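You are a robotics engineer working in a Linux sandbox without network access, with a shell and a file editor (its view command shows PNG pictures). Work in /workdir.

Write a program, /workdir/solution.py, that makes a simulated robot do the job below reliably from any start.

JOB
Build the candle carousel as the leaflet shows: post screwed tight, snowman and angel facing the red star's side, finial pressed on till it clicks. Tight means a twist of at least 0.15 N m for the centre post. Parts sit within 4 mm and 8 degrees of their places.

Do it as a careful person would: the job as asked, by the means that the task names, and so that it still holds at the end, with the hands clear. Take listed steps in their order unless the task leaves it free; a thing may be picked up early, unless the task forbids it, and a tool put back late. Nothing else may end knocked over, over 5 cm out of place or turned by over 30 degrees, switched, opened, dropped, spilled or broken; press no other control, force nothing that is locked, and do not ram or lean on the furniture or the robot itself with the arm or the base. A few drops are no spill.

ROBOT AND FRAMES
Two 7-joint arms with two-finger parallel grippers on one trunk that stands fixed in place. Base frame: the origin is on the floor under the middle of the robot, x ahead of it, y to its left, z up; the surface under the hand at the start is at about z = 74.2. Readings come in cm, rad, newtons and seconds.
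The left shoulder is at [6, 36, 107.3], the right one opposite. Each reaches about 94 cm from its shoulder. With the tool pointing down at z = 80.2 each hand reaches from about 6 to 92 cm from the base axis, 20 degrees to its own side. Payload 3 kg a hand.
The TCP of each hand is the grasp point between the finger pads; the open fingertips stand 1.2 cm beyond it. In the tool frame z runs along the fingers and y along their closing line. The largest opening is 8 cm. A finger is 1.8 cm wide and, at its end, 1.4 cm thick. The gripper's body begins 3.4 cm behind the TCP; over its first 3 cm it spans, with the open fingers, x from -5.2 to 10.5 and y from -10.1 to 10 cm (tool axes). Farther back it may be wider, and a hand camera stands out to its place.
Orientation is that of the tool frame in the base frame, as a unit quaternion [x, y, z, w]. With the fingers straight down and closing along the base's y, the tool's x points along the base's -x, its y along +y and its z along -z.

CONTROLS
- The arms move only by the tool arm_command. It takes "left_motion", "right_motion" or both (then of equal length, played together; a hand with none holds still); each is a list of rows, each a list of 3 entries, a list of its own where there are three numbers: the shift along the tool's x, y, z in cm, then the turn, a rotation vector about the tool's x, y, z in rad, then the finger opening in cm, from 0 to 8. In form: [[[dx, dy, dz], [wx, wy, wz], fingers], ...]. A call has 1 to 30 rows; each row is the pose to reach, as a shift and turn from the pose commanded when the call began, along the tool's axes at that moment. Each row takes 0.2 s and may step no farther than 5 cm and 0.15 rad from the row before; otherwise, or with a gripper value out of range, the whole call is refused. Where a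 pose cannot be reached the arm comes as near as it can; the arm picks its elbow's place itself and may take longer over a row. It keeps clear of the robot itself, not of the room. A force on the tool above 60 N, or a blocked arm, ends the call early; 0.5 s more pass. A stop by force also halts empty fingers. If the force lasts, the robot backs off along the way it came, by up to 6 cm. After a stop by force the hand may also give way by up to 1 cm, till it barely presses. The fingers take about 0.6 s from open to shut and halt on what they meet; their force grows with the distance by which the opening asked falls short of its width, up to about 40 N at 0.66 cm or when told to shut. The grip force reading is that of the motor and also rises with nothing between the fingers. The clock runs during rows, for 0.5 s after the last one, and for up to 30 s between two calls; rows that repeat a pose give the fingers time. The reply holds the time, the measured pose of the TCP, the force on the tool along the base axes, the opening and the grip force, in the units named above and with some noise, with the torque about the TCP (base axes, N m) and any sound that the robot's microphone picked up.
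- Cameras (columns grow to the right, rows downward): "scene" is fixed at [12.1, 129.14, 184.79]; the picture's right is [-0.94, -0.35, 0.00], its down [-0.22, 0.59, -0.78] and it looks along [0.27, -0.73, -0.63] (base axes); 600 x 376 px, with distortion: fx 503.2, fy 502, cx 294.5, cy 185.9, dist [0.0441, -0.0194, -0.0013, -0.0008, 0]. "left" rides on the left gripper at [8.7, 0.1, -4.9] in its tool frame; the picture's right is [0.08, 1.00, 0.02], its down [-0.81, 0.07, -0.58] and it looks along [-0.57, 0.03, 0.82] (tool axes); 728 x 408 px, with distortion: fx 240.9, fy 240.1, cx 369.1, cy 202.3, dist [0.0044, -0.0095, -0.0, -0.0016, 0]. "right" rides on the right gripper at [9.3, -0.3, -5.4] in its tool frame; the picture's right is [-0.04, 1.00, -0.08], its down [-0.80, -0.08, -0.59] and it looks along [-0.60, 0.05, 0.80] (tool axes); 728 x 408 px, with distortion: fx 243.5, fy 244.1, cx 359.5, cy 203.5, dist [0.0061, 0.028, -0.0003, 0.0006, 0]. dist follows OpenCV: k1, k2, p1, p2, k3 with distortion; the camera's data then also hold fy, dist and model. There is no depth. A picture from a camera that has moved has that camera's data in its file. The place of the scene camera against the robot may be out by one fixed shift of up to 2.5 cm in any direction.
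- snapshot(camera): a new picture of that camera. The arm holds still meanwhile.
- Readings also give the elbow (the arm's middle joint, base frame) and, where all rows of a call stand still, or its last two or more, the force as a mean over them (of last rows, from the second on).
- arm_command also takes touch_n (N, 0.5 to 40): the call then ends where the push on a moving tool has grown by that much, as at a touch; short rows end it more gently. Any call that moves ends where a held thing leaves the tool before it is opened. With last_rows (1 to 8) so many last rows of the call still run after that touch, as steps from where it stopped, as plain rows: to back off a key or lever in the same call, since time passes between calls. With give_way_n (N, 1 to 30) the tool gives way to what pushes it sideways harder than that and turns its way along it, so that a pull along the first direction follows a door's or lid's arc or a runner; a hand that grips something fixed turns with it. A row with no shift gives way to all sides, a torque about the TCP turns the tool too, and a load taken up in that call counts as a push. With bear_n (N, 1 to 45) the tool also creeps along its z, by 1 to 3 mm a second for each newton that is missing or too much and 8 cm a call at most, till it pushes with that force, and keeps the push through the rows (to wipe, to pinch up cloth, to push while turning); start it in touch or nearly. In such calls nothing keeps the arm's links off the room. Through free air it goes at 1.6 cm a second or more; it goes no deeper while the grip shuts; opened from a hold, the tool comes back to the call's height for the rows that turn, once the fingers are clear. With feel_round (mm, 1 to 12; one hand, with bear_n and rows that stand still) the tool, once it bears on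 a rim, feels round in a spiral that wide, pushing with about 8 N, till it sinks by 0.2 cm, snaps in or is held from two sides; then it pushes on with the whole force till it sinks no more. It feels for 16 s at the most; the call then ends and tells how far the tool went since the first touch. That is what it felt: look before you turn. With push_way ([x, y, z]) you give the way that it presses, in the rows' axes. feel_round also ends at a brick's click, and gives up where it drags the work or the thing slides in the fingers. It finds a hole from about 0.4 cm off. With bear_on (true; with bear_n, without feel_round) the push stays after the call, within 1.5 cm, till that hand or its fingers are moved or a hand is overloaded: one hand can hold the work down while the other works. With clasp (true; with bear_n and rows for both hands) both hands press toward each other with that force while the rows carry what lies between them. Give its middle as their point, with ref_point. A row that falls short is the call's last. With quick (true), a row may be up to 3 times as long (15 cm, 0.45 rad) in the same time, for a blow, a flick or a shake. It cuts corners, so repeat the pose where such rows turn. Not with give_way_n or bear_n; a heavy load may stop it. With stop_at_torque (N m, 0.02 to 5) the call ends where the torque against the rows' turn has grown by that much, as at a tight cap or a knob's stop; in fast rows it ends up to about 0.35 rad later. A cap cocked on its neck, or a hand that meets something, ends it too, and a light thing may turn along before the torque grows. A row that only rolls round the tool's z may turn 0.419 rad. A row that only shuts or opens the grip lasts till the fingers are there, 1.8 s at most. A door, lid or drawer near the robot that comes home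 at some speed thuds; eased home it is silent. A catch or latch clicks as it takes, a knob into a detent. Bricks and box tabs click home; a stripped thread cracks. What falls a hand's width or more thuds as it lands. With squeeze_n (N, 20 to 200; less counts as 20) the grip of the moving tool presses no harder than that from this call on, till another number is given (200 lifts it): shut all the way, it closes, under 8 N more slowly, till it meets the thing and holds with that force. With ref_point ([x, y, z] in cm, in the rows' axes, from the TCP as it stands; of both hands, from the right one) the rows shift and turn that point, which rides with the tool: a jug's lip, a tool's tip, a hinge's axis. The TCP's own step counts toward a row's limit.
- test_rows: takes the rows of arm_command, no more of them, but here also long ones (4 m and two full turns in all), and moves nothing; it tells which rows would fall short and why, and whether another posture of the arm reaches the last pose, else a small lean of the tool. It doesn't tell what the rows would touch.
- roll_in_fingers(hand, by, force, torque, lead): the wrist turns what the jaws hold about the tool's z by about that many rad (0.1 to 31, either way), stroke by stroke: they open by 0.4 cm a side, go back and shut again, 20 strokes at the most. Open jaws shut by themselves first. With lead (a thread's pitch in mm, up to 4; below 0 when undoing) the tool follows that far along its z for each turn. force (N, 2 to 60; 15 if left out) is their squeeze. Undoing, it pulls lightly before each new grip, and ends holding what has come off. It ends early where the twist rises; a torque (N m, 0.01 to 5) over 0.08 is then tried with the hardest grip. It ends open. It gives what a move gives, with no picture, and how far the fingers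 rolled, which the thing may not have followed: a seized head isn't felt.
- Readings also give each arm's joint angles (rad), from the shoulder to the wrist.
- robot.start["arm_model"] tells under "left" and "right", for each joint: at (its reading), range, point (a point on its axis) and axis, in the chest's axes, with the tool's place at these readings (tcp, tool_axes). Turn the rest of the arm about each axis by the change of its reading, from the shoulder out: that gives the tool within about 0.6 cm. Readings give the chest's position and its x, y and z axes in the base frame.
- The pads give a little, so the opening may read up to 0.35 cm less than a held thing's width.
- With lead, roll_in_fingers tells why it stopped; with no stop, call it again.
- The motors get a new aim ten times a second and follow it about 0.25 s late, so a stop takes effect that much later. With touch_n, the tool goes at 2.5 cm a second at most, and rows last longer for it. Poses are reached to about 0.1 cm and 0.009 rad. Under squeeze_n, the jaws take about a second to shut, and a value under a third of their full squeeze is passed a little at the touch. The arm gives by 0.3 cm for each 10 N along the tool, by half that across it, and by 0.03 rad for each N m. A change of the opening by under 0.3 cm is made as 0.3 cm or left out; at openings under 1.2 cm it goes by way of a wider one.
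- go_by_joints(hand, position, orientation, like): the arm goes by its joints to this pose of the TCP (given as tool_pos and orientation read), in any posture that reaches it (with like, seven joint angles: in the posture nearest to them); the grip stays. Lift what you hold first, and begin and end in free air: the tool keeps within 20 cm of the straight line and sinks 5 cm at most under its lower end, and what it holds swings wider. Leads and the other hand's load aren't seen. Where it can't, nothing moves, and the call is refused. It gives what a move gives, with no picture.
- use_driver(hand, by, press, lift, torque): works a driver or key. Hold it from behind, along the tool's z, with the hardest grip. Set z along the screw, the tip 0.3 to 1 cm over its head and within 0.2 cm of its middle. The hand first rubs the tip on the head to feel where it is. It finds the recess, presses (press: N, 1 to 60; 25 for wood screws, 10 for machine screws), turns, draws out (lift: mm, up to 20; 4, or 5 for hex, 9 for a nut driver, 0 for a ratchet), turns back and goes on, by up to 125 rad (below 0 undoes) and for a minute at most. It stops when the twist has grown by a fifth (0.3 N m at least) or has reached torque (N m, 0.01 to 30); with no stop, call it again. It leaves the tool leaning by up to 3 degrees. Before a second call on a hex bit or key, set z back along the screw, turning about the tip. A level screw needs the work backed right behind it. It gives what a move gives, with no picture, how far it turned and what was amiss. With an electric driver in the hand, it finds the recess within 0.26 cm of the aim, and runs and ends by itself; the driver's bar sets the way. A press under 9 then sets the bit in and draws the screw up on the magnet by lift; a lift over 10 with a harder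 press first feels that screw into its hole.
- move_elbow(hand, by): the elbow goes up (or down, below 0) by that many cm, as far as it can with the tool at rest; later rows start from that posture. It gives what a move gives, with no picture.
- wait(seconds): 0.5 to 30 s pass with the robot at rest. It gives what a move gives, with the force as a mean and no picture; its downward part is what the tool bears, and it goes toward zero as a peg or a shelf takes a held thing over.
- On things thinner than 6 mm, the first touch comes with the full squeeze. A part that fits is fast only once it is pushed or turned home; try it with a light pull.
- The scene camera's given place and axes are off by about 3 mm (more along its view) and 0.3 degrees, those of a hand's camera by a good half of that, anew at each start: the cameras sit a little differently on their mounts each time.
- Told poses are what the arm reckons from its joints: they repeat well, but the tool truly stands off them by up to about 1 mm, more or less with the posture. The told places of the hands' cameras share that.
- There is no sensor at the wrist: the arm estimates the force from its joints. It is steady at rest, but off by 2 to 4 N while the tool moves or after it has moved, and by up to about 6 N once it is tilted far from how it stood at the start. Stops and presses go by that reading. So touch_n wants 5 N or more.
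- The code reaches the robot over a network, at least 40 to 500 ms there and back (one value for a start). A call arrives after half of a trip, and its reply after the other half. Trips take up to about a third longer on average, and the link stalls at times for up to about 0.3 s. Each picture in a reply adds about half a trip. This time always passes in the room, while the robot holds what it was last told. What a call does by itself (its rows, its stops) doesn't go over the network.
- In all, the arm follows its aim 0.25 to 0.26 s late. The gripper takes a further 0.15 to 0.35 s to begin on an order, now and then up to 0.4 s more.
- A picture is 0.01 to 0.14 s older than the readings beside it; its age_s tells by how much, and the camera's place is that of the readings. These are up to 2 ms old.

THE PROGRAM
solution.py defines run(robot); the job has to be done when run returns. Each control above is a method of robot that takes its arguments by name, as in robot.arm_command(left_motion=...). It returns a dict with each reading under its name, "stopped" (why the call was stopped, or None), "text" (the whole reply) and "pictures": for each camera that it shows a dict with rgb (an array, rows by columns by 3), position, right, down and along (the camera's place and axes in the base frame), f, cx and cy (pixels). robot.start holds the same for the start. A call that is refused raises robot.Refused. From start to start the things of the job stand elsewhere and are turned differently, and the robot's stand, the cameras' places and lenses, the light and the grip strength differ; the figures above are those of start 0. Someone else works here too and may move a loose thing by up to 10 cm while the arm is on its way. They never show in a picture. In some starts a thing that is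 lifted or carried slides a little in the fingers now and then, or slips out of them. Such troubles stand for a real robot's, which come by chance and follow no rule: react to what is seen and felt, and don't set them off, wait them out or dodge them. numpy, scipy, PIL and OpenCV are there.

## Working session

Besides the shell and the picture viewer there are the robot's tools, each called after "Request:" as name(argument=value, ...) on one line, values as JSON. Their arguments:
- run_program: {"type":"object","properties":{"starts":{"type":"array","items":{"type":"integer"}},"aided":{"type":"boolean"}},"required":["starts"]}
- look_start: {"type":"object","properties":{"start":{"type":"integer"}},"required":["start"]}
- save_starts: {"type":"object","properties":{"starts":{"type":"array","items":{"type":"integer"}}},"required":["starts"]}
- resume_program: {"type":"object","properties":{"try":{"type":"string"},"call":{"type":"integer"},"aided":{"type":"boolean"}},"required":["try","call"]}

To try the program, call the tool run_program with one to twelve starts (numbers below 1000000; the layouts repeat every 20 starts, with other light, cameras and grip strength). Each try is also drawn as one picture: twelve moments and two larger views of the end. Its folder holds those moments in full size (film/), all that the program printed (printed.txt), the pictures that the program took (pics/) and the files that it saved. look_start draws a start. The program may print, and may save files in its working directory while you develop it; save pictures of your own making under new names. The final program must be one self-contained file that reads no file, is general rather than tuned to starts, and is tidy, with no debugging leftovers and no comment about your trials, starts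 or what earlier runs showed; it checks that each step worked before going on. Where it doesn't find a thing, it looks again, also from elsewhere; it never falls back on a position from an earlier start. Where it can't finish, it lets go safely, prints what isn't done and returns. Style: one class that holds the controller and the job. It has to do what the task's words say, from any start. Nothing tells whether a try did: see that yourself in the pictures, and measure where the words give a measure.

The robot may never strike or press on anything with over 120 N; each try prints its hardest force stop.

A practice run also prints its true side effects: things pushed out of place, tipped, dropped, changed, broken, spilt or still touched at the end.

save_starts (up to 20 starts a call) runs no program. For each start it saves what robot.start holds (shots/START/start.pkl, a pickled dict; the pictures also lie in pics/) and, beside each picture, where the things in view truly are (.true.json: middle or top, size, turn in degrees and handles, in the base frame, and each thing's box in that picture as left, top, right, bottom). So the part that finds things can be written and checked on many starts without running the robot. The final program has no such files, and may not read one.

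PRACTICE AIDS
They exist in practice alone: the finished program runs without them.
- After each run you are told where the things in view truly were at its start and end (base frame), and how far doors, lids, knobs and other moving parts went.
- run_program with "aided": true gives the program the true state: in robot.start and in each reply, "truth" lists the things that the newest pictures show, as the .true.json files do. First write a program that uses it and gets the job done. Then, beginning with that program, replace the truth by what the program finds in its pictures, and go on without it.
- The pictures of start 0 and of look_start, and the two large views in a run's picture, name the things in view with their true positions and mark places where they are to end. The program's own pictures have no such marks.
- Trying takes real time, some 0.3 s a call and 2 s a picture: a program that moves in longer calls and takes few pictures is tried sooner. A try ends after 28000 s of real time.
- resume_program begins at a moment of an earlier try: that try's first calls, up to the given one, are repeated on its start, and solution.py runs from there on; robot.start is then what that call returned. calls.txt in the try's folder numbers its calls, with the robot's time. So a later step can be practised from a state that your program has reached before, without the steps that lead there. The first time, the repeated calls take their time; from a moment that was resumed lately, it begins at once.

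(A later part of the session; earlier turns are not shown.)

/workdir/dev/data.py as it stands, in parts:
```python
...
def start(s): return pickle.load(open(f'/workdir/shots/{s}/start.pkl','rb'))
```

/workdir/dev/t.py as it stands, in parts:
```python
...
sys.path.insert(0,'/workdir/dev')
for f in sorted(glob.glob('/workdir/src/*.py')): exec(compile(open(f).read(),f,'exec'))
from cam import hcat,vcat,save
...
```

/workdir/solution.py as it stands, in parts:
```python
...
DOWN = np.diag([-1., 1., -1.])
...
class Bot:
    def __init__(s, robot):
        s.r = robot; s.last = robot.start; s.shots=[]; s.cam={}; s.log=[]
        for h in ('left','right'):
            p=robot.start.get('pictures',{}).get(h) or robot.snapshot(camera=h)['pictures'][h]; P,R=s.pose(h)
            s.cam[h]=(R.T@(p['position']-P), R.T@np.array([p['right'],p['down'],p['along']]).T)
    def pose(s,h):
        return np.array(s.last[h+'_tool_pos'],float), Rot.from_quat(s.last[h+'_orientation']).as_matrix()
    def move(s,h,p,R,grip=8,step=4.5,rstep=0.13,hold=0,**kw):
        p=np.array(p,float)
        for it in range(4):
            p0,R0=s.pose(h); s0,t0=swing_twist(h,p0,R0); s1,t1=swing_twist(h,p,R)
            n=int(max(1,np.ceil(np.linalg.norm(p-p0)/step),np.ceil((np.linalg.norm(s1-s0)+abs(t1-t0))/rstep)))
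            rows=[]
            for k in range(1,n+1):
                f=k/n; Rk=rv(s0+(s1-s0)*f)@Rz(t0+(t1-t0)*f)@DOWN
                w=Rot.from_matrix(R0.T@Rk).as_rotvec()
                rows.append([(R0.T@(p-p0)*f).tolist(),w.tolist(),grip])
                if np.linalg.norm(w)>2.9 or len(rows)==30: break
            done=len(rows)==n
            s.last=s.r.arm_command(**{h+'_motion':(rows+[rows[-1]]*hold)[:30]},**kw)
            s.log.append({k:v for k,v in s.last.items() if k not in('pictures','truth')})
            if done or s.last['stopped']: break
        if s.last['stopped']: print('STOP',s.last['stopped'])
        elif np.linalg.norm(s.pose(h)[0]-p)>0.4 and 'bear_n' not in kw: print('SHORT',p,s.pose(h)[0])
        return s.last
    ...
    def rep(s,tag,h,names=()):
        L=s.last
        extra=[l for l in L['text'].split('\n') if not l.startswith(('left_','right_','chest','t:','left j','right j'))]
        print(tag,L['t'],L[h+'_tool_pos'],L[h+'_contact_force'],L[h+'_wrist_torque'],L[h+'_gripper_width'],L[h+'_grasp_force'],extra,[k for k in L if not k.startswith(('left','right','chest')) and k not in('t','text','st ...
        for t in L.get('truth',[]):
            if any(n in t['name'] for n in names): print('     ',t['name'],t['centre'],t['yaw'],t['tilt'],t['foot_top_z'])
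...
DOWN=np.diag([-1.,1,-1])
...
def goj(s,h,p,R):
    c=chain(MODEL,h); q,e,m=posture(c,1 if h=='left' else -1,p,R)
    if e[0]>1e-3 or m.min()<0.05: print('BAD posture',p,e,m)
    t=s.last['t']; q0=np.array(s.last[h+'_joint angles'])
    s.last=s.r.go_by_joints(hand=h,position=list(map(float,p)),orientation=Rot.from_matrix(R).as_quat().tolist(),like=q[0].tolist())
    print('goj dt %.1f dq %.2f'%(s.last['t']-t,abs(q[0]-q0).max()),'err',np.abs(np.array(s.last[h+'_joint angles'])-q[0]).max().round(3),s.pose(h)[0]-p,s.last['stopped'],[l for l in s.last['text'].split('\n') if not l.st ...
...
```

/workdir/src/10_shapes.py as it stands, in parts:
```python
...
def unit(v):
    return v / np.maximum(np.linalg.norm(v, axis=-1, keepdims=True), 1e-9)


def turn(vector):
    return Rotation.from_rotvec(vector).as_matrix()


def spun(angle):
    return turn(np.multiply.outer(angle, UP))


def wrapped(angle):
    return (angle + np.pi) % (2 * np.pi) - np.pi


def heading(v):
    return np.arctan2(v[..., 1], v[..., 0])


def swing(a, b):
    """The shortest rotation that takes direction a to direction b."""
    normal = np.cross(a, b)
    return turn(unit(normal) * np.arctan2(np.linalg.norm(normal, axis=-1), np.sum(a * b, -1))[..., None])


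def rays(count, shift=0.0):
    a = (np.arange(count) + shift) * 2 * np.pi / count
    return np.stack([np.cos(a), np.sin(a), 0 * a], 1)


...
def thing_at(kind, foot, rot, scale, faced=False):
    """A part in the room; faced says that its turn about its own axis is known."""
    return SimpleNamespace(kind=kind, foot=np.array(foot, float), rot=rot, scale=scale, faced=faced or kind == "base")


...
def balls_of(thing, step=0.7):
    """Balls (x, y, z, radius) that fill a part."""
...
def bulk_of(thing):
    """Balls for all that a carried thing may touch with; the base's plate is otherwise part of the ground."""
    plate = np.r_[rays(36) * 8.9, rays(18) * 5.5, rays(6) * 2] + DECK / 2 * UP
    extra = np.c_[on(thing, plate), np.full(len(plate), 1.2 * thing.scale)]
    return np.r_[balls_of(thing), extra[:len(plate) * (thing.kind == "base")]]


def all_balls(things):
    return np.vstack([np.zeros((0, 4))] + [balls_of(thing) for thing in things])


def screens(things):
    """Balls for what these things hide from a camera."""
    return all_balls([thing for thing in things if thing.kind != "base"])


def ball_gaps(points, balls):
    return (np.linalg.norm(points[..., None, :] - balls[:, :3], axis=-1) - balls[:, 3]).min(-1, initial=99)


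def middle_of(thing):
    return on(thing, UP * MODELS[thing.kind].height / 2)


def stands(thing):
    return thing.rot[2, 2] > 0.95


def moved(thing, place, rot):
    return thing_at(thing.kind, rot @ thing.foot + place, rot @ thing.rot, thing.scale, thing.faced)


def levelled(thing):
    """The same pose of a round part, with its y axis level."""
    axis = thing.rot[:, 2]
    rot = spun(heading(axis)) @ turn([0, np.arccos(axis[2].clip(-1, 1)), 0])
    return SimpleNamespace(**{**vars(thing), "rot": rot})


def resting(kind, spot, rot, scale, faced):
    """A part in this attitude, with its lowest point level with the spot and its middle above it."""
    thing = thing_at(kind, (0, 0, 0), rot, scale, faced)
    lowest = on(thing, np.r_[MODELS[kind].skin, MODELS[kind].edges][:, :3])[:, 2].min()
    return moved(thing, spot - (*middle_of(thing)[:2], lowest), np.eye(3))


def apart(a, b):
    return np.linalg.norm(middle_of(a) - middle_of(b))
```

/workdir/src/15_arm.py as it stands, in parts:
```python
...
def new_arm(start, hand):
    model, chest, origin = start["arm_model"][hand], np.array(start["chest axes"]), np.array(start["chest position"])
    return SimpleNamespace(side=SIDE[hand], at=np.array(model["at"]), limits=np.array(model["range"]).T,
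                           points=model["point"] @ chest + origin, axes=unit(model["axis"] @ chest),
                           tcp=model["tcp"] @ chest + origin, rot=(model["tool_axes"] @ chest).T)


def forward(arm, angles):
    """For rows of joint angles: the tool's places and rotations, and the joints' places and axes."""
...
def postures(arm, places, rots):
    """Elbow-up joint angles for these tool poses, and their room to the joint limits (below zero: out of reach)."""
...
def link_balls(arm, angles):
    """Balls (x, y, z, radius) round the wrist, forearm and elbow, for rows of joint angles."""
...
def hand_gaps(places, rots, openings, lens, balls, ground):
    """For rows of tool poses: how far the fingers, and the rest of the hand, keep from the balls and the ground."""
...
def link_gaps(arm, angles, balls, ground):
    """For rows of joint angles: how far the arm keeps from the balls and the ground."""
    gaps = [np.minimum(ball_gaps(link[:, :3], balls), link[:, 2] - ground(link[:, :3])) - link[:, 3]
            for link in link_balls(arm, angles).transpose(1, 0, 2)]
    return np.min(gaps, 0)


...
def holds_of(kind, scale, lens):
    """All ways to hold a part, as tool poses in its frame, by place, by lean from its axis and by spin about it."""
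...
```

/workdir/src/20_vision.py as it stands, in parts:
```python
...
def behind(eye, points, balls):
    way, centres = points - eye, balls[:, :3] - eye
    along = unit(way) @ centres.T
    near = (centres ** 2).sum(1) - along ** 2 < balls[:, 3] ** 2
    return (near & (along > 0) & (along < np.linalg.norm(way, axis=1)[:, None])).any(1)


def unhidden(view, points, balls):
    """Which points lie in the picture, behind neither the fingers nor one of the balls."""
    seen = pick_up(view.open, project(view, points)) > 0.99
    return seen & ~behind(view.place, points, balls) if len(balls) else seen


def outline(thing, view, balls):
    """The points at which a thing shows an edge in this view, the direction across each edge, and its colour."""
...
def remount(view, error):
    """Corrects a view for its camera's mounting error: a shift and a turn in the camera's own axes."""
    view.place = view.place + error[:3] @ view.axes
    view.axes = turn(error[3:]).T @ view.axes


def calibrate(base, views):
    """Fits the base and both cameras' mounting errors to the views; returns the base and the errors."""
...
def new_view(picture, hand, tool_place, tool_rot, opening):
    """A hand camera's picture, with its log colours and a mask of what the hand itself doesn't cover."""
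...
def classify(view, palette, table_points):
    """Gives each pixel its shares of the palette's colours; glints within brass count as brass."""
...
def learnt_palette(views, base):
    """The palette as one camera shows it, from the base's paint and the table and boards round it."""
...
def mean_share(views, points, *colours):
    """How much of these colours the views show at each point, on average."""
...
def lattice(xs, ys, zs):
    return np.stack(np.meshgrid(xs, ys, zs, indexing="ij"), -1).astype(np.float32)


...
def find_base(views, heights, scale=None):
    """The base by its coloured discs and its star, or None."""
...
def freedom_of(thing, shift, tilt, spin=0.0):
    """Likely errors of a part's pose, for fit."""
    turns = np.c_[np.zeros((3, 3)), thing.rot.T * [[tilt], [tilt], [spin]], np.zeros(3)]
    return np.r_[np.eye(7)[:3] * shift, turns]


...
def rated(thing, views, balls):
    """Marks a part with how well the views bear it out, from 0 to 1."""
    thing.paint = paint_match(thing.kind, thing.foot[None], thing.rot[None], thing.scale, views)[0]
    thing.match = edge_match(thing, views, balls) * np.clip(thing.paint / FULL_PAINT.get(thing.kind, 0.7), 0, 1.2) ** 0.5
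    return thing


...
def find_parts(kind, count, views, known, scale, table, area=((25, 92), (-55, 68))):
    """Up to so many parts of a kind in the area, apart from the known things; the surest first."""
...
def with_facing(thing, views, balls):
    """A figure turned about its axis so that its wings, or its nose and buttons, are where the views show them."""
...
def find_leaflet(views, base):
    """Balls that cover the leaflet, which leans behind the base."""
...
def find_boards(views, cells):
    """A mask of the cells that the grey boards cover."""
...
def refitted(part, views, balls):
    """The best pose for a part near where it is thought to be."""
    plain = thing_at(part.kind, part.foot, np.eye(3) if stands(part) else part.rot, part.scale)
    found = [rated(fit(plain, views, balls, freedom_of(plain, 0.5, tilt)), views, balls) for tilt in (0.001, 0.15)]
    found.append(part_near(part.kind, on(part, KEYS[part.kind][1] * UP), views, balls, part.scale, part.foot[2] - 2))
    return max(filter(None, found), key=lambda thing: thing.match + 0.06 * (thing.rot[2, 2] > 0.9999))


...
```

```bash
cd /workdir && cat > src/30_builder.py <<'E'


# The leaflet's steps after the base, in order: each part and the place of its foot on the base.
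STEPS = ([("post", (0, 0, BOSS_TOP))] + [(kind, (*peg, DECK)) for kind, peg in PEGS.items()]
         + [("candle", (*cup, DECK + 0.05)) for cup in CUPS]
         + [("fan", (0, 0, BOSS_TOP + 14.95)), ("finial", (0, 0, BOSS_TOP + 17.8))])
# How far each part sinks onto or into its seat, and the angle from upright at which it lies on the table.
SINKS = {"post": 1.15, "tree": 1.2, "angel": 1.2, "snowman": 1.2, "candle": 1.45, "fan": 4.05, "finial": 1.2}
LYING = {"post": 1.54, "tree": 1.72, "angel": 1.6, "snowman": 1.65, "candle": 1.57, "finial": 1.46}
FIGURES = ("angel", "snowman")
CELLS = lattice(np.arange(15, 100, 0.5), np.arange(-70, 80, 0.5), [0])[:, :, 0]
LEAST_MATCH = 0.42
LEAST_TWIST = 0.25


class CarouselBuilder:
    """Finds the parts with the hand cameras, plans grasps that clear everything, and follows the leaflet."""

    def __init__(self, robot):
        self.robot, self.state = robot, robot.start
        self.arms = {hand: new_arm(robot.start, hand) for hand in SIDE}
        self.palettes = {hand: np.array(list(PALETTE.values())) for hand in SIDE}
        self.mounting = {hand: np.zeros(6) for hand in SIDE}
        self.asked = {hand: 8.0 for hand in SIDE}
        self.lens, self.gaze, self.holds = {}, {}, {}
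        for hand in SIDE:
            picture, (place, rot) = robot.start["pictures"][hand], self.pose(hand)
            self.lens[hand], self.gaze[hand] = (picture["position"] - place) @ rot, np.array(picture["along"]) @ rot
        self.table, self.bare, self.leaflet = 74.2, np.ones(CELLS.shape[:2], bool), np.zeros((0, 4))
        self.relief = np.full(CELLS.shape[:2], self.table + 23.5)
        self.base = self.home = self.held = self.active = None
        self.loose, self.done, self.clicked = [], [], False

    # Moving

    def pose(self, hand):
        return np.array(self.state[hand + "_tool_pos"]), Rotation.from_quat(self.state[hand + "_orientation"]).as_matrix()

    def angles(self, hand):
        return np.array(self.state[hand + "_joint angles"])

    def opening(self, hand):
        return self.state[hand + "_gripper_width"]

    def command(self, control, **arguments):
        """Calls a control; raises where it is refused or the held part has left the fingers."""
        try:
            self.state = getattr(self.robot, control)(**arguments)
        except self.robot.Refused as refusal:
            raise RuntimeError(f"{control} was refused: {refusal}") from None
        log_call(self, control, arguments)  # DEV
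        self.clicked |= any(sound in str(self.state.get("heard")) for sound in ("snap", "click"))
        if self.held and self.opening(self.active) < 0.2:
            lost, self.held = self.carried(), None
            self.release_to_room(lost, fallen=True)
            raise RuntimeError(f"the {lost.kind} slipped out of the fingers")

    def fingers(self, hand, opening, **options):
        self.asked[hand] = float(min(opening, 8))
        self.command("arm_command", **{hand + "_motion": [[[0, 0, 0], [0, 0, 0], self.asked[hand]]]}, **options)

    def glide(self, hand, place, rot=None, step=1.0, touch=12):
        """Moves the tool in a straight line, stopping at a touch; tells whether it got there."""
        here, now = self.pose(hand)
        shift, twist = (place - here) @ now, Rotation.from_matrix(now.T @ (now if rot is None else rot)).as_rotvec()
        count = int(min(28, 1 + max(np.linalg.norm(shift), 8 * np.linalg.norm(twist)) / step))
        rows = [[(shift * f).tolist(), (twist * f).tolist(), self.asked[hand]] for f in np.arange(1, count + 1) / count]
        self.command("arm_command", **{hand + "_motion": rows + rows[-1:]}, **({"touch_n": touch} if touch else {}))
        return not self.state["stopped"] and np.linalg.norm(self.pose(hand)[0] - place) < 0.7

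    def press(self, hand, force, **options):
        self.command("arm_command", **{hand + "_motion": [[[0, 0, 0], [0, 0, 0], 0]] * 6}, bear_n=force,
                     push_way=(-self.pose(hand)[1][2]).tolist(), **options)

    def route(self, hand, place, rot):
        """The lowest free way to a pose: the tool's stops and their joint angles, joined to the ends by plumb lines."""
        arm, (here, now), balls = self.arms[hand], self.pose(hand), self.obstacles(hand)
        count = 2 + int(np.linalg.norm((place - here)[:2]) / 25)
        between = np.linspace(self.angles(hand), postures(arm, place[None], rot[None])[0][0], count)
        rots = np.r_[[now], forward(arm, between)[1][1:-1], [rot]]
        for level in min(here[2], place[2]) + np.array([0, 1.5, 3, 5, 8, 11, 15, 19, 23, 28, 34, 40]):
            stops = np.linspace(here, place, count).clip((-999, -999, level))
            angles, room = postures(arm, stops, rots)
            if level <= here[2]:
                angles[0], room[0] = self.angles(hand), 1
            if room.min() < 0.01:
                continue
            path = np.vstack([np.linspace(a, b, 6 + int(np.abs(b - a).max() / 0.03)) for a, b in zip(angles, angles[1:])])
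            places, turns = forward(arm, path)[:2]
            gaps = [*hand_gaps(places, turns, self.opening(hand), self.lens[hand], balls, self.ground),
                    link_gaps(arm, path, balls, self.ground)]
            if self.held:
                bulk = bulk_of(self.held)
                centres = bulk[:, :3] @ turns.transpose(0, 2, 1) + places[:, None]
                gaps.append([(np.minimum(ball_gaps(c, balls), c[:, 2] - self.ground(c)) - bulk[:, 3]).min() for c in centres])
            if np.min(gaps) > 1.6:
                return stops, rots, angles
        raise RuntimeError("there is no free way for the arm")

    def travel(self, hand, place, rot):
        if self.active not in (hand, None):
            self.park(self.active)
        self.active = hand
        stops, rots, angles = self.route(hand, place, rot)
        free = stops[0, 2] < self.pose(hand)[0][2] + 0.1 or self.glide(hand, stops[0])
        for stop, attitude, like in zip(stops[1:], rots[1:], angles[1:]):
            if free:
                self.command("go_by_joints", hand=hand, position=stop.tolist(), like=like.tolist(),
                             orientation=Rotation.from_matrix(attitude).as_quat().tolist())
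                free = not self.state["stopped"]
        if not (free and (stops[-1, 2] < place[2] + 0.1 or self.glide(hand, place, rot, touch=8))):
            raise RuntimeError("the arm was stopped on its way")

    def park(self, hand):
        self.travel(hand, np.array([40, 50 * SIDE[hand], self.table + 35]), spun(-0.8 * SIDE[hand]) @ DOWN)
        self.active = None

    # What is where

    def seat(self, step):
        return thing_at(step[0], on(self.base, step[1]), self.base.rot, self.base.scale, step[0] in FIGURES)

    def things(self, without=None):
        fixed = [self.base] + [self.seat(step) for step in self.done] if self.base else []
        return [thing for thing in fixed + self.loose if thing is not without]

    def carried(self):
        return moved(self.held, *self.pose(self.active))

    def forget(self, thing):
        self.loose = [other for other in self.loose if other is not thing]

    def release_to_room(self, thing, fallen=False):
        """Enters a thing that has left the hand among the others."""
        if fallen:
            thing.foot[2] = self.ground(thing.foot)
        if thing.kind == "base":
            self.base = thing_at("base", (*thing.foot[:2], self.table), spun(heading(thing.rot[:, 0])), thing.scale)
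        else:
            self.loose.append(thing)

    def ground(self, points):
        """The height of the table, a board or the base's deck under each point."""
        cell = np.round((points[..., :2] - CELLS[0, 0, :2]) * 2).astype(int).clip(0, np.array(self.relief.shape) - 1)
        height = self.relief[cell[..., 0], cell[..., 1]]
        if not self.base:
            return height
        over = np.linalg.norm(points[..., :2] - self.base.foot[:2], axis=-1) < 10.1 * self.base.scale
        return np.maximum(height, over * (self.table + DECK * self.base.scale))

    def obstacles(self, hand, without=None):
        other = next(name for name in SIDE if name != hand)
        place, rot = self.pose(other)
        return np.r_[all_balls(self.things(without)), self.leaflet, [(*(place - 8 * rot[:, 2]), 12)],
                     link_balls(self.arms[other], self.angles(other)[None])[0]]

    def free_spot(self, wish, radius, without):
        """A spot of bare table near the wished one, with room for the hand round it."""
        cells = CELLS[(ndimage.distance_transform_edt(self.bare) > 2 * radius) & (CELLS[..., 0] > self.home[0] - 36 + radius)][::3]
        if not len(cells):
            raise RuntimeError("there is no free spot on the table")
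        balls = np.vstack([self.leaflet[:17]] + [bulk_of(thing) for thing in self.things(without)]) * (1, 1, 0, 1)
        cost = np.linalg.norm(cells[:, :2] - wish, axis=1) + 3 * (radius + 8 - ball_gaps(cells, balls)).clip(0)
        return cells[cost.argmin()] + self.table * UP

    # Looking

    def colour(self, view):
        classify(view, self.palettes[view.hand], CELLS[40:130:4, 40:260:4][self.bare[40:130:4, 40:260:4]] + self.table * UP)

    def look(self, hand):
        reply = self.robot.snapshot(camera=hand)
        view = new_view(reply["pictures"][hand], hand, *self.pose(hand), self.opening(hand))
        log_view(self, view, reply)  # DEV
        remount(view, self.mounting[hand])
        self.colour(view)
        return view

    def look_down(self, hand, stations):
        """Pictures from high over the table, at those stations (x, y, yaw) that the arm gets to."""
        views, shoulder = [], self.arms[hand].points[0, :2]
        for x, y, yaw in stations:
            out = (x, y) - shoulder
            place = np.r_[shoulder + unit(out) * np.clip(np.linalg.norm(out), 38, 74), self.table + 28]
            try:
                self.travel(hand, place, spun(yaw) @ DOWN)
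            except RuntimeError:
                continue
            views.append(self.look(hand))
        return views

    def look_round(self, attempt):
        """Pictures of both sides of the table from all round; each attempt uses other stations."""
        stations = [(70, -3, 22, 4), (0, -3, 22, 10), (-90, -3, 22, 6), (-170, 0, 20, 5), (-140, -14, 12, 0)]
        (x, y), views = self.home[:2] + [(0, 0), (-12, 0), (4, 0), (-20, 0)][attempt % 4], []
        for hand in sorted(SIDE, key=lambda name: name != self.active):
            yaws = np.radians([np.clip(yaw + 35 * (attempt % 3), -170, 80) * SIDE[hand] for yaw, *_ in stations])
            views += self.look_down(hand, [(x + dx - back * np.cos(yaw), y + dy * SIDE[hand] - back * np.sin(yaw), yaw)
                                           for yaw, (_, dx, dy, back) in zip(yaws, stations)])
        return views

    def seek_base(self):
        """Looks from ever more places till the base is found; returns the pictures."""
        heights, scale = ([self.table], self.base.scale) if self.base else (self.table + np.array([-0.9, 0, 0.9]), None)
        views = []
        for x, y, yaw in ((55, 17, 0), (48, 10, -0.8), (66, 20, -1.6), (40, 25, 0.6)):
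            for hand in sorted(SIDE, key=lambda name: name != self.active):
                views += self.look_down(hand, [(x, y * SIDE[hand], yaw * SIDE[hand])])
            base = len(views) > 1 and find_base(views[-4:], heights, scale)
            if base:
                self.base, self.table = base, base.foot[2]
                return views
        raise RuntimeError("the base was not found")

    def track_base(self, views, balls):
        """Follows the base in these views; tells whether they show it about where it was."""
        base = fit(self.base, views, balls, np.diag([0.5, 0.5, 0, 0, 0, 0.05, 0]))
        if rated(base, views, balls).match < LEAST_MATCH:
            base = find_base(views, [self.table], self.base.scale)
        found = base is not None and rated(base, views, balls).match >= LEAST_MATCH
        log_fit(self, "track", base, views)  # DEV
        near = found and apart(base, self.base) < 1
        if found:
            self.base = base
        return near

    def survey(self):
        """Tunes the cameras on the base, and maps the leaflet, the boards and the parts."""
        for hand in SIDE:
            place = self.pose(hand)[0]
            self.glide(hand, place.clip((-999, -999, self.table + 32)))
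            self.park(hand)
        for _ in range(3):
            self.seek_base()
            self.home = self.base.foot
            views = self.look_round(0)
            if self.track_base(views, []) and all(rated(self.base, [view], []).paint > 0.2 for view in views[::len(views) - 1]):
                break
        for hand in SIDE:
            self.palettes[hand] = learnt_palette([view for view in views if view.hand == hand], self.base)
        for view in views:
            self.colour(view)
        self.base, self.mounting = calibrate(self.base, views)
        for view in views:
            remount(view, self.mounting[view.hand])
        self.table, self.leaflet = self.base.foot[2], find_leaflet(views, self.base)
        log_fit(self, "survey", rated(self.base, views, []), views)  # DEV
        self.take_stock(views)
        self.map_table(views)
        for attempt in (1, 2):
            if any(self.missing(kind) for kind in KEYS):
                self.take_stock(self.look_round(attempt))

    def map_table(self, views):
        """Notes where the table is bare, and the heights of the boards and their collars."""
        scale, cells = self.base.scale, CELLS + self.table * UP
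        boards = find_boards(views, cells + 0.9 * scale * UP)
        bare = ndimage.gaussian_filter(mean_share(views, cells, "table", "shadow", "wood"), 2) > 0.45
        self.bare = (bare | (np.linalg.norm(cells - self.base.foot, axis=2) < 12 * scale)) & ~boards
        odd = mean_share(views, cells + 1.8 * scale * UP, "board", "white", "blue", "black") < 0.5
        collars = ndimage.binary_closing(odd & ndimage.binary_erosion(boards), iterations=2)
        uncollared = all_balls([thing for thing in self.loose if thing.kind not in ("candle", "post")]) * (1, 1, 0, 1)
        collars[collars] = ball_gaps(CELLS[collars], uncollared) > 0.9
        collars = ndimage.binary_opening(collars, np.ones((3, 3)))
        self.relief = self.table + scale * np.maximum(0.9 * boards, 2.4 * collars)

    def missing(self, kind):
        return sum(step[0] == kind and step not in self.done for step in STEPS) - sum(part.kind == kind for part in self.loose)

    def take_stock(self, views, **area):
        """Adds the missing parts that these views show."""
        for kind in KEYS:
            if self.missing(kind) > 0:
                found = find_parts(kind, self.missing(kind), views, self.things(), self.base.scale, self.table, **area)
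                for part in found:  # DEV
                    log_fit(self, "stock", part, views)  # DEV
                self.loose += found

    def viewpoint(self, hand, thing, views):
        """A free pose from which the camera sees a thing closely, and from another side than in the views."""
        target, arm, lens = middle_of(thing), self.arms[hand], self.lens[hand]
        nearest = {"base": 19, "post": 21, "fan": 15, "finial": 11.5}.get(thing.kind, 13)
        tilts, distances, spins = np.array(list(itertools.product((-0.3, 0, 0.3), nearest * 1.2 ** np.arange(6), range(24)))).T
        rots = SPINS[spins.astype(int)] @ turn(np.outer(tilts, (0, -1, 0))) @ DOWN
        ways = -rots @ self.gaze[hand]
        eyes = target + ways * distances[:, None]
        places, balls = eyes - rots @ lens, self.obstacles(hand)
        angles, room = postures(arm, places, rots)
        gaps = [np.minimum(*hand_gaps(places + up * UP, rots, 8, lens, balls, self.ground)) for up in (0, 5, 10, 15)]
        free = (room > 0.15) & (np.min(gaps, 0) > 2.2) & (link_gaps(arm, angles, balls, self.ground) > 2.5)
        others, points = screens(self.things(thing)), balls_of(thing)[:, :3]
        score = -3 * np.array([behind(eye, points, others + (0, 0, 0, 0.5)).mean() for eye in eyes])
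        score -= 1.2 * np.log(distances) + 0.12 * np.abs(angles - self.angles(hand)).max(1)
        if views:
            score += 1.5 * np.arccos((ways @ unit(np.array([view.place for view in views]) - target).T).clip(0.3, 1)).min(1)
        if thing.kind in FIGURES:
            score += 0.5 * tilts * stands(thing) - 0.6 * thing.faced * ways @ thing.rot[:, 1] * (1 if thing.kind == "snowman" else -1)
        if not free.any():
            raise RuntimeError(f"the camera can't get to the {thing.kind}")
        best = np.where(free, score, -np.inf).argmax()
        return places[best], rots[best]

    def close_views(self, thing):
        """Yields a growing list of close pictures of a thing, from two on."""
        side = "left" if thing.foot[1] > 0 else "right"
        hand, views = (self.active or side) if abs(thing.foot[1]) < 14 else side, []
        while len(views) < 6:
            self.travel(hand, *self.viewpoint(hand, thing, views))
            if self.asked[hand] < 8:
                self.fingers(hand, 8)
            views.append(self.look(hand))
            if len(views) > 1:
                yield views

    def inspect_base(self):
        for _ in range(3):
            if self.track_base(next(self.close_views(self.base)), screens(self.things())):
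                return
            self.seek_base()

    def inspect(self, part):
        """Measures a loose part in close pictures, following it if it has moved; one that they don't show is forgotten."""
        for views in self.close_views(part):
            balls = screens(self.things(part))
            if np.linalg.norm((part.foot - self.base.foot)[:2]) < 12:
                self.track_base(views, screens(self.things()))
            found = refitted(part, views[-3:], balls)
            if found.match < LEAST_MATCH + 0.1:
                area = part.foot[:2, None] + (-15, 15)
                found = max([found] + find_parts(part.kind, 1, views[-3:], self.things(part), part.scale, self.table, area),
                            key=lambda thing: thing.match)
            sure, steady = found.match >= LEAST_MATCH, apart(found, part) < 0.5 and found.rot[:, 2] @ part.rot[:, 2] > 0.98
            if sure and part.kind in FIGURES:
                found = rated(with_facing(found, views, balls), views, balls)
                steady &= found.certainty > 0.1 and part.faced and found.rot[:, 0] @ part.rot[:, 0] > 0.995
            log_fit(self, f"inspect{len(views)}", found, views)  # DEV
            if sure:
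                vars(part).update(vars(found if found.faced else levelled(found)))
            if len(views) >= 3 and (steady or len(views) == 6) and sure:
                self.check_neighbours(part, views)
                return True
            if len(views) >= 4 and not sure:
                break
        self.forget(part)
        return False

    def check_neighbours(self, part, views):
        """Brings the loose parts round a part up to date."""
        for other in [other for other in self.loose if other is not part and apart(other, part) < 16]:
            balls = screens(self.things(other))
            seeing = [view for view in views if unhidden(view, balls_of(other)[:, :3], balls).mean() > 0.7]
            if len(seeing) > 1 and rated(other, seeing, balls).match < LEAST_MATCH:
                area = other.foot[:2, None] + (-12, 12)
                for found in find_parts(other.kind, 1, views, self.things(other), other.scale, self.table, area):
                    log_fit(self, "neighbour", found, views)  # DEV
                    vars(other).update(vars(found))
        self.take_stock(views, area=part.foot[:2, None] + (-14, 14))

    def locate(self, seat):
        """A freshly measured loose part for a seat: the one that is there already, or else the easiest to reach."""
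        for attempt in range(1, 6):
            parts = [part for part in self.loose if part.kind == seat.kind]
            for part in sorted(parts, key=lambda part: apart(part, seat) - 8 * min(3, self.room_round(part))
                               - 99 * (apart(part, seat) < 2)):
                if self.inspect(part):
                    return part
            views = self.look_round(attempt)
            self.track_base(views, screens(self.things()))
            self.take_stock(views)
        raise RuntimeError(f"the {seat.kind} was not found")

    def room_round(self, part):
        balls = bulk_of(part)
        return (ball_gaps(balls[:, :3], all_balls(self.things(part))) - balls[:, 3]).min()

    # Planning grasps

    def holds_for(self, hand, thing):
        if (hand, thing.kind) not in self.holds:
            self.holds[hand, thing.kind] = holds_of(thing.kind, thing.scale, self.lens[hand])
        return self.holds[hand, thing.kind]

    def ratings(self, hand, thing, without, least=0.0):
        """How well each hold of a thing in this pose clears the room and suits the arm; minus infinity where it doesn't."""
        holds, arm, balls = self.holds_for(hand, thing), self.arms[hand], self.obstacles(hand, without)
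        places, rots = holds.places @ thing.rot.T + thing.foot, thing.rot @ holds.rots
        room, clear = np.where(rots[..., 2, 2] < 0.05, 0.35, -1), np.full(rots.shape[:2], 0.5)
        for back, up in ((0, 0), (5.5, 0), (3, 12)):
            ok = room > 0.08
            if ok.any():
                angles, spare = postures(arm, places.mean(0)[ok] - back * rots[ok][:, :, 2] + up * UP, rots[ok])
                room[ok] = np.minimum(room[ok], spare)
                clear[ok] = np.minimum(clear[ok], 0.3 * (link_gaps(arm, angles, balls, self.ground) - 1))
        clear = np.where((room > 0.08) & (clear > 0) & np.isfinite(holds.merit), clear, -9)
        rots = np.broadcast_to(rots, (*clear.shape, 3, 3))
        for back, up in ((0, 0), (2.5, 0), (5.5, 0), (0, 2.5), (0, 5.5), (5.5, 6), (0, 11), (5.5, 13)):
            for chunk in np.array_split(np.argwhere(clear > least), 8):
                k = tuple(chunk.T)
                if len(chunk):
                    fingers, body = hand_gaps(places[k] - back * rots[k][:, :, 2] + up * UP, rots[k], holds.opening[k],
                                              self.lens[hand], balls, self.ground)
                    clear[k] = np.minimum(clear[k], np.minimum(fingers - 0.05, 0.5 * (body - 0.3)))
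        return np.where(clear > least, 3 * clear + 2 * room + holds.merit / 2, -np.inf)

    def plan(self, thing, hand, start, end):
        """The best hold that suits both ratings, or None; a round part may turn about its axis on the way."""
        turns = range(1 if thing.faced else len(SPINS))
        total = np.array([start + np.roll(end, -k, 2) for k in turns])
        if not np.isfinite(total.max()):
            return None
        k, *index = np.unravel_index(total.argmax(), total.shape)
        holds, index = self.holds_for(hand, thing), tuple(index)
        return SimpleNamespace(hand=hand, place=holds.places[index], rot=holds.rots[index[1:]], width=holds.width[index],
                               opening=holds.opening[index], spin=SPINS[k], score=total.max(), index=index)

    def best_plan(self, thing, starts, ends):
        plans = [self.plan(thing, hand, starts[hand], ends[hand]) for hand in SIDE]
        return max(filter(None, plans), key=lambda plan: plan.score + 0.5 * (plan.hand == self.active), default=None)

    def both_ratings(self, thing, without, least=0.0):
        return {hand: self.ratings(hand, thing, without, least) for hand in SIDE}

    # Handling

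    def grasp(self, thing, plan):
        """Takes hold of a thing, after a last look that it is still there."""
        hand, place, rot = plan.hand, thing.rot @ plan.place + thing.foot, thing.rot @ plan.rot
        log(self, "grasp", thing.kind, hand, "way", plan.index[0], "lean", round(np.degrees(LEANS[plan.index[1]])), "score", round(plan.score, 2))  # DEV
        self.fingers(hand, plan.opening)
        self.travel(hand, place - 5.5 * rot[:, 2], rot)
        view, balls = self.look(hand), screens(self.things(thing))
        seen = rated(fit(thing, [view], balls, np.eye(7)[:2] * 0.3), [view], balls)
        log_fit(self, f"pregrasp d{apart(seen, thing):.2f}", seen, [view])  # DEV
        if len(outline(thing, view, balls)[0]) > 30 and (seen.match < 0.2 or apart(seen, thing) > 0.45):
            raise RuntimeError(f"the {thing.kind} has moved")
        if self.glide(hand, place - 0.8 * rot[:, 2], rot, touch=7):
            self.glide(hand, place, rot, 0.25, 6)
        if np.linalg.norm(self.pose(hand)[0] - place) > 0.5:
            self.back_off(hand)
            raise RuntimeError(f"the fingers were stopped short of the {thing.kind}")
        self.fingers(hand, 0)
        log(self, "width", self.opening(hand), round(plan.width, 2), "off", self.pose(hand)[0] - place)  # DEV
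        if not max(0.2, plan.width - 0.6) < self.opening(hand) < plan.width + 0.4:
            self.fingers(hand, plan.opening)
            self.back_off(hand)
            raise RuntimeError(f"the fingers didn't close on the {thing.kind} as planned")
        place, rot = self.pose(hand)
        self.held = moved(thing, -place @ rot, rot.T)
        self.held = moved(self.held, 0, swing(self.held.rot[:, 2], self.held.rot[:, 2] * (1, 0, 1)))
        self.held.foot[1] = 0
        self.forget(thing)

    def back_off(self, hand):
        place, rot = self.pose(hand)
        self.glide(hand, place - 5.5 * rot[:, 2], touch=15)

    def let_go(self, opening):
        thing, self.held = self.carried(), None
        self.release_to_room(thing)
        self.fingers(self.active, opening)
        self.back_off(self.active)

    def seen_in_hand(self, view, guess):
        """The held part in the tool frame as a view shows it; it can slide along the pads and swivel between them."""
        place, rot = self.pose(self.active)
        freedom = np.zeros((3, 7))
        freedom[:2, :3], freedom[2, 3:6] = 0.4 * rot.T[::2], 0.1 * rot[:, 1]
        guess = moved(guess, place, rot)
        freedom[2, :3] = np.cross(freedom[2, 3:6], middle_of(guess) - place)
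        seen = fit(guess, [view], [], freedom, (0.4, 0.3, 0.3, 0.2, 0.15, 0.1, 0.07, 0.05, 0.05))
        log_fit(self, "believed", rated(guess, [view], []), [view])  # DEV
        log_fit(self, "inhand", rated(seen, [view], []), [view])  # DEV
        return moved(seen, -place @ rot, rot.T)

    def lift(self, thing, plan):
        self.grasp(thing, plan)
        self.seen_in_hand(self.look(plan.hand), self.held)  # DEV
        if thing.kind == "base":
            self.base = None
        if not self.glide(plan.hand, self.pose(plan.hand)[0] + (2 if thing.kind == "base" else 3.2) * UP, touch=20):
            raise RuntimeError(f"the {thing.kind} doesn't come free")

    def tool_for(self, goal, height):
        """The tool's pose that holds the part this high above a goal."""
        rot = goal.rot @ self.held.rot.T
        return goal.foot + height * UP - rot @ self.held.foot, rot

    def lower(self, goal, rim=0.0):
        """Lowers the held part towards a goal till it touches; returns how far above the goal that is."""
        for height, step, touch in ((rim + 0.9, 0.4, 7), (rim + 0.45, 0.15, 6), (-0.8, 0.15, 5.5)):
            if not self.glide(self.active, *self.tool_for(goal, height), step, touch):
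                break
        log(self, "lowered", self.carried().foot - goal.foot, self.state[self.active + "_contact_force"], bool(self.state["stopped"]))  # DEV
        log_fit(self, "touch", self.carried(), [])  # DEV
        return self.carried().foot[2] - goal.foot[2]

    def carry(self, thing, goal, plan):
        """Moves a thing to a pose on the bare table."""
        self.lift(thing, plan)
        goal = thing_at(goal.kind, goal.foot, goal.rot @ plan.spin, goal.scale)
        self.travel(plan.hand, *self.tool_for(goal, 2))
        self.lower(goal)
        self.let_go(plan.opening)

    def rests(self, part):
        """Poses in which a part can wait on a free spot: those standing, and those lying."""
        side = 1 if part.foot[1] > self.base.foot[1] else -1
        spot = self.free_spot((self.home[0] - 19, 26 * side), 9 if part.kind in ("post", "fan") else 4, part)
        yaws, roll = spun(np.radians(np.arange(0, 360, 45))), levelled(part).rot.T @ part.rot
        standing = yaws[::2 if part.faced else 8]
        lying = yaws @ turn([0, LYING[part.kind], 0]) @ roll if part.kind in LYING and not stands(part) else []
        return [[resting(part.kind, spot, rot, part.scale, part.faced) for rot in rots] for rots in (standing, lying)]

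    def put_aside(self, part, starts, ends=None):
        """Moves a part to a free spot, posed so that a hold rated in ends will do next; tells whether that can be done."""
        upright = None
        for rests in self.rests(part):
            options = []
            for rest in rests:
                there = self.both_ratings(rest, part)
                upright, first = upright or there, self.best_plan(part, starts, there)
                second, roundabout = self.best_plan(part, there, ends or there), self.best_plan(part, there, upright)
                if first and (second or roundabout):
                    options.append((first.score + (second.score if second else roundabout.score - 9), rest, first))
            if options:
                self.carry(part, *max(options, key=lambda option: option[0])[1:])
                return True
        return False

    def make_room(self, thing, reach):
        """Moves the nearest loose part within reach of a thing out of the way; tells whether there was one to move."""
        bulk = bulk_of(thing)
        gaps = [((ball_gaps(bulk[:, :3], balls_of(other)) - bulk[:, 3]).min(), other) for other in self.loose if other is not thing]
        for gap, other in sorted(gaps, key=lambda pair: pair[0]):
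            if gap < reach and self.inspect(other) and self.put_aside(other, self.both_ratings(other, other)):
                return True
        return False

    def recover(self):
        """After a mishap: sets down what is held, and frees the hand."""
        try:
            if self.held:
                part = self.carried()
                if part.kind != "base" and self.glide(self.active, self.pose(self.active)[0] + 5 * UP):
                    side = SIDE[self.active]
                    spot = self.free_spot((self.home[0] - 19, 24 * side), 9 if part.kind == "fan" else 4, None)
                    part = resting(part.kind, spot, part.rot, part.scale, part.faced)
                    self.travel(self.active, *self.tool_for(part, 3))
        except RuntimeError as trouble:
            print(f"While setting a part down: {trouble}.")
        if self.held:
            self.glide(self.active, self.pose(self.active)[0] - 25 * UP, touch=6)
            self.let_go(self.opening(self.active) + 1.2)

    # The job

    def fetch_base(self):
        """Stands the base where both hands can reach round it, its star towards the robot."""
        for _ in range(3):
            if not self.make_room(self.base, 0.8):
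                break
        self.inspect_base()
        goal = thing_at("base", self.free_spot((46, 0), 12 * self.base.scale, self.base), spun(-0.7), self.base.scale)
        starts, ends = (self.from_above(self.both_ratings(base, self.base)) for base in (self.base, goal))
        plan = self.best_plan(self.base, starts, ends)
        if plan:
            self.carry(self.base, goal, plan)
            self.inspect_base()

    @staticmethod
    def from_above(ratings):
        """Only the holds straight along the part's axis."""
        straight = np.resize(PAD_SPOTS[:, 0] == 0, len(ratings["left"]))[:, None, None] & (LEANS == 0)[:, None]
        return {hand: np.where(straight, table, -np.inf) for hand, table in ratings.items()}

    def mount(self, step):
        """Gets a step's part onto its seat, and sees it there."""
        kind, fastened = step[0], step[0] not in ("post", "finial")
        for attempt in range(7):
            part = self.locate(self.seat(step))
            seat = self.seat(step)
            off = part.foot - seat.foot
            started = np.linalg.norm(off[:2]) < 0.6 and -0.6 < off[2] < SINKS[kind] * part.scale - 0.25 and part.rot[2, 2] > 0.99
            askew = abs(wrapped(heading(part.rot[:, 0]) - heading(seat.rot[:, 0]))) * part.faced
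            log(self, "mount", kind, off, started, round(np.degrees(askew), 1))  # DEV
            if started and fastened and off[2] < 0.45 and askew < np.radians(3.5 + 0.5 * attempt):
                self.forget(part)
                self.done.append(step)
                return
            starts, ends = self.both_ratings(part, part), self.both_ratings(seat, part)
            if kind == "post":
                ends = self.from_above(ends)
            if started and askew < 0.3:
                part.rot, part.faced = part.rot if part.faced else seat.rot, True
                starts = self.both_ratings(part, part)
            plan = self.best_plan(part, starts, ends)
            if not plan or plan.score < 2 and not started and self.room_round(part) < 8:
                if self.put_aside(part, starts, ends) or not plan and self.make_room(part, 6):
                    continue
            if not plan:
                starts = self.both_ratings(part, part, -0.5)
                plan = self.best_plan(part, starts, ends)
                if not plan and self.put_aside(part, starts, ends):
                    continue
            if not plan:
                raise RuntimeError(f"there is no way to take the {kind}")
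            if started and askew < 0.3:
                self.grasp(part, plan)
                self.sink(thing_at(kind, (*self.carried().foot[:2], seat.foot[2]), seat.rot, seat.scale), 0)
            else:
                self.lift(part, plan)
                self.insert(step, plan)
            self.fasten(step, plan)
            fastened = True
        raise RuntimeError(f"the {kind} doesn't sit right")

    def insert(self, step, plan):
        """Brings the held part over its seat, checks both in a picture, and sets it in."""
        for _ in range(3):
            goal, rim = self.seat(step), SINKS[step[0]] * self.base.scale
            goal.rot = goal.rot @ plan.spin
            self.travel(plan.hand, *self.tool_for(goal, rim + 2.2))
            view = self.look(plan.hand)
            self.seen_in_hand(view, self.held)
            balls = screens(self.things() + [self.carried()])
            if len(outline(self.base, view, balls)[0]) < 120 or self.track_base([view], balls):
                goal.foot = self.seat(step).foot
                self.clicked = False
                return self.find_thread(goal, rim) if step[0] == "post" else self.sink(goal, rim)
        raise RuntimeError("the base is not where it was")

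    def sink(self, goal, rim):
        """Lowers the held part into its seat, feeling round for it where it lands on the rim."""
        height = self.lower(goal, rim if rim else -0.6)
        for width in (4, 7):
            if height > 0.6:
                self.press(self.active, 8, feel_round=width)
                height = self.carried().foot[2] - goal.foot[2]
                log(self, "felt", self.carried().foot - goal.foot, self.state["stopped"])  # DEV
                log_fit(self, "felt", self.carried(), [])  # DEV
            if height > 0.6:
                height = self.lower(goal, height)
        if abs(height) > 0.6:
            raise RuntimeError(f"the {goal.kind} doesn't go into its seat")

    def find_thread(self, goal, rim):
        """Taps the post on the stud, first beside the thread and then round it, till it drops in."""
        def tap(offset):
            return self.lower(moved(goal, offset, np.eye(3)), rim)

        top = max(tap(offset) for offset in 0.45 * rays(2))
        for offset in np.r_[[(0, 0, 0)], 0.15 * rays(6), 0.28 * rays(12), 0.42 * rays(16)]:
            if top - 0.8 < tap(offset) < top - 0.22:
                return
        raise RuntimeError("the post doesn't find its thread")

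    def fasten(self, step, plan):
        """Screws down the post, presses the finial till it clicks, and lets go of any part."""
        hand = plan.hand
        if step[0] == "finial":
            for force in (18, 30, 45, 45):
                if not self.clicked:
                    self.press(hand, force)
        if step[0] == "post":
            post, self.held = self.carried(), None
            self.release_to_room(post)
            self.command("roll_in_fingers", hand=hand, by=26, force=20, lead=1.5)
            self.fingers(hand, plan.opening)
            self.back_off(hand)
            post.foot[2] = self.seat(step).foot[2]
            return self.tighten(step)
        self.let_go(plan.opening)
        if step[0] == "finial" and not self.clicked:
            raise RuntimeError("the finial didn't click")

    def tighten(self, step):
        """Turns the post by its bulb, pressing the base to the table, till the wrist has felt enough twist."""
        for push in (0.3, 0.4, 0.55, 0.7):
            post = self.locate(self.seat(step))
            if apart(post, self.seat(step)) > 0.5:
                break
            tables = self.both_ratings(post, post)
            for table in tables.values():
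                table[:] = np.min([np.roll(table, k, 2) for k in range(3)], 0)
                table[np.arange(len(table)) != len(PAD_SPOTS)] = -np.inf
            plan = self.best_plan(post, tables, tables)
            if not plan:
                break
            self.grasp(post, plan)
            hand, twists = plan.hand, []
            place, rot = self.pose(hand)
            self.glide(hand, place - push * UP, rot, 0.2, None)
            for _ in range(3):
                place, rot = self.pose(hand)
                self.glide(hand, place, spun(-0.16) @ rot, 0.2, None)
                twists.append(self.state[hand + "_wrist_torque"][2])
                log(self, "turned", self.state[hand + "_contact_force"], self.state[hand + "_wrist_torque"], yaws(self))  # DEV
            self.release_to_room(self.carried())
            self.held = None
            self.fingers(hand, plan.opening)
            twist = twists[-1] - self.state[hand + "_wrist_torque"][2]
            log(self, "twist", twist, self.state[hand + "_contact_force"], self.state[hand + "_wrist_torque"])  # DEV
            self.back_off(hand)
            if twist >= LEAST_TWIST:
                return
        raise RuntimeError("the post is not tight")

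    def review(self):
        """Looks the carousel over; a part that has left its seat is to be mounted again."""
        views = next(itertools.islice(self.close_views(self.base), 2, None))
        if not self.track_base(views, screens(self.things())):
            raise RuntimeError("the base is not where it was")
        for step in list(self.done):
            self.done.remove(step)
            part, balls = self.seat(step), screens(self.things())
            seen = rated(fit(part, views, balls, freedom_of(part, 0.3, 0.001)), views, balls)
            log_fit(self, "review", seen, views)  # DEV
            if step[0] in ("post", "fan", "finial") or seen.match >= LEAST_MATCH and apart(seen, part) < 0.45:
                self.done.append(step)
            else:
                self.loose.append(part)

    def persist(self, action, *arguments):
        """Does something, recovering from mishaps and trying again a few times."""
        for attempt in range(6):
            try:
                if attempt:
                    self.recover()
                    self.inspect_base()
                return action(*arguments)
            except RuntimeError as trouble:
                print(f"Trouble: {trouble}.")
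                log(self, "TROUBLE", trouble)  # DEV
        raise RuntimeError("it failed too often")

    def build(self):
        try:
            self.survey()
            self.persist(self.fetch_base)
            for step in STEPS:
                log_stage(self)  # DEV
                if step[0] == "fan":
                    self.persist(self.review)
                for due in STEPS[:STEPS.index(step) + 1]:
                    if due not in self.done:
                        self.persist(self.mount, due)
        except RuntimeError as trouble:
            print(f"Giving up: {trouble}.")
        for tidy in (self.recover, lambda: self.active and self.park(self.active)):
            try:
                tidy()
            except RuntimeError as trouble:
                print(f"While clearing the hands: {trouble}.")
        left = [step[0] for step in STEPS if step not in self.done]
        print("Not done: " + ", ".join(left) + "." if left else "The carousel is built.")


def run(robot):
    return dev_run(robot)  # DEV
    CarouselBuilder(robot).build()
E
cat > dev/hooks.py <<'E'


import pickle, time, traceback
np.set_printoptions(precision=2, suppress=True, linewidth=220)
DEV = SimpleNamespace(file=None, n=0, truth=[], calls=0, t0=time.time())


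def log(bot, *words):
    if DEV.file is None:
        DEV.file = open("log.txt", "w")
    print("%4d %5.0f" % (DEV.calls, bot.state["t"]), *words, file=DEV.file, flush=True)


def log_call(bot, control, arguments):
    DEV.calls += 1
    DEV.truth = bot.state.get("truth", [])
    s = bot.state
    extra = [l[:150] for l in s["text"].split("\n") if not l.startswith(("left_", "right_", "chest", "t:", "left j", "right j", "stops so far")) and "as much as was asked" not in l]
    if extra:
        log(bot, "   .", control, *extra)


def true_of(kind, near):
    ts = [t for t in DEV.truth if t["name"].split()[-1].replace("wheel", "fan") == kind]
    return min(ts, key=lambda t: np.linalg.norm(t["centre"] - near), default=None)


def yaws(bot):
    return [t["yaw"] for t in (true_of("post", np.zeros(3)), true_of("base", np.zeros(3))) if t]


def world(bot):
    return {k: v for k, v in vars(bot).items() if k not in ("robot", "state", "holds", "relief", "bare", "arms")}


def log_view(bot, view, reply):
    DEV.calls += 1
    DEV.truth = reply.get("truth", [])
    view.n = DEV.calls
    p = dict(reply["pictures"][view.hand]); p.pop("rgb")
    with open("views.pkl", "ab") as f:
        pickle.dump(dict(n=view.n, hand=view.hand, picture=p, pose=bot.pose(view.hand), opening=bot.opening(view.hand), truth=DEV.truth, world=world(bot)), f)


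def log_fit(bot, tag, thing, views):
    if thing is None:
        return log(bot, tag, "None")
    t = true_of(thing.kind, middle_of(thing))
    tilt = np.degrees(np.arccos(thing.rot[2, 2].clip(-1, 1)))
    yaw = np.degrees(heading(thing.rot[:, 0]))
    text = "%s %s %s t%.0f" % (tag, thing.kind, middle_of(thing), tilt) + (" y%.1f" % yaw if thing.faced else "")
    text += "".join(" %s%.2f" % (k[0], getattr(thing, k)) for k in ("match", "paint", "certainty") if hasattr(thing, k))
    if t:
        text += " | err %s t%d" % (middle_of(thing) - t["centre"], t["tilt"])
        if thing.faced and t["tilt"] < 20:
            text += " dy%.1f" % np.degrees(wrapped(np.radians(yaw - t["yaw"])))
    log(bot, "  ", text)


def log_stage(bot):
    with open("stage_%d.pkl" % DEV.calls, "wb") as f:
        pickle.dump({k: v for k, v in vars(bot).items() if k not in ("robot", "state", "holds")}, f)
    log(bot, "STAGE", len(bot.done), "real %.0f cpu %.0f" % (time.time() - DEV.t0, time.process_time()))


def dev_run(robot):
    DEV.file, DEV.calls, DEV.t0 = None, 0, time.time()
    bot = CarouselBuilder(robot)
    try:
        bot.build()
    except Exception:
        print(traceback.format_exc()[-900:])
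    log_stage(bot)
E
cat > dev/build.py <<'E'
import sys,glob
text=''.join(open(f).read() for f in sorted(glob.glob('/workdir/src/*.py')))
if 'final' in sys.argv:
    text=''.join(l for l in text.splitlines(True) if not l.rstrip().endswith('# DEV'))
    while '\n\n\n\n' in text: text=text.replace('\n\n\n\n','\n\n\n')
else:
    text+=open('/workdir/dev/hooks.py').read()
    for a in sys.argv[1:]: text+=open(a).read()
open('/workdir/solution.py','w').write(text)
compile(text,'solution.py','exec'); print(len(text.splitlines()),'lines')
E
python dev/build.py
```

```text
1637 lines
```

Request:
run_program(starts=[15], aided=true)

```text
start 15: the program ran to its end; ended at 1725 s after 768 calls; force stops 0; side effects: none; picture: runs/017_start15/film.png
truly, at the start (base frame, cm): carousel base middle [70.6, 15.1, 75.8], turned -95.0 degrees; fan wheel middle [69.3, 42.0, 76.2], turned 132.0 degrees; wooden tree middle [75.3, -1.3, 78.3], turned -33.0 degrees; wooden snowman middle [60.1, -7.1, 78.1], turned 92.0 degrees; wooden angel middle [69.6, -3.8, 77.9], turned 145.0 degrees; thin candle middle [64.6, -14.0, 78.3], turned 16.0 degrees; thin candle middle [69.9, -9.3, 78.3], turned 96.0 degrees; thin candle middle [74.9, -12.1, 78.3], turned 149.0 degrees; thin candle middle [80.7, -7.7, 78.3], turned 94.0 degrees; centre post middle [57.4, 31.5, 84.5], turned 57.0 degrees; brass finial middle [55.2, 37.5, 75.8], turned -110.0 degrees; candle board middle [71.3, -7.5, 74.9], turned -69.0 degrees; fan board middle [67.1, 37.8, 75.3], turned -87.0 degrees
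truly, at the end (base frame, cm): carousel base middle [46.7, 9.4, 75.8], turned -83.0 degrees; fan wheel middle [69.3, 42.0, 76.2], turned 132.0 degrees; wooden tree middle [52.1, 10.1, 79.9], turned 90.0 degrees; wooden snowman middle [60.1, -7.1, 78.1], turned 92.0 degrees; wooden angel middle [51.0, -24.2, 77.0], turned -84.0 degrees; thin candle middle [64.6, -14.0, 78.3], turned 16.0 degrees; thin candle middle [69.9, -9.3, 78.3], turned 96.0 degrees; thin candle middle [74.9, -12.1, 78.3], turned 149.0 degrees; thin candle middle [80.7, -7.7, 78.3], turned 94.0 degrees; centre post middle [46.7, 9.4, 86.5], turned 88.0 degrees; brass finial middle [54.8, 37.6, 75.8], turned -179.0 degrees
Trouble: the post is not tight.
Trouble: the base is not where it was.
Trouble: the base is not where it was.
Trouble: the angel has moved.
Trouble: the base is not where it was.
Trouble: the base is not where it was.
Trouble: the base is not where it was.
Trouble: the base is not where it was.
Giving up: it failed too often.
Not done: angel, snowman, candle, candle, candle, candle, fan, finial.
```

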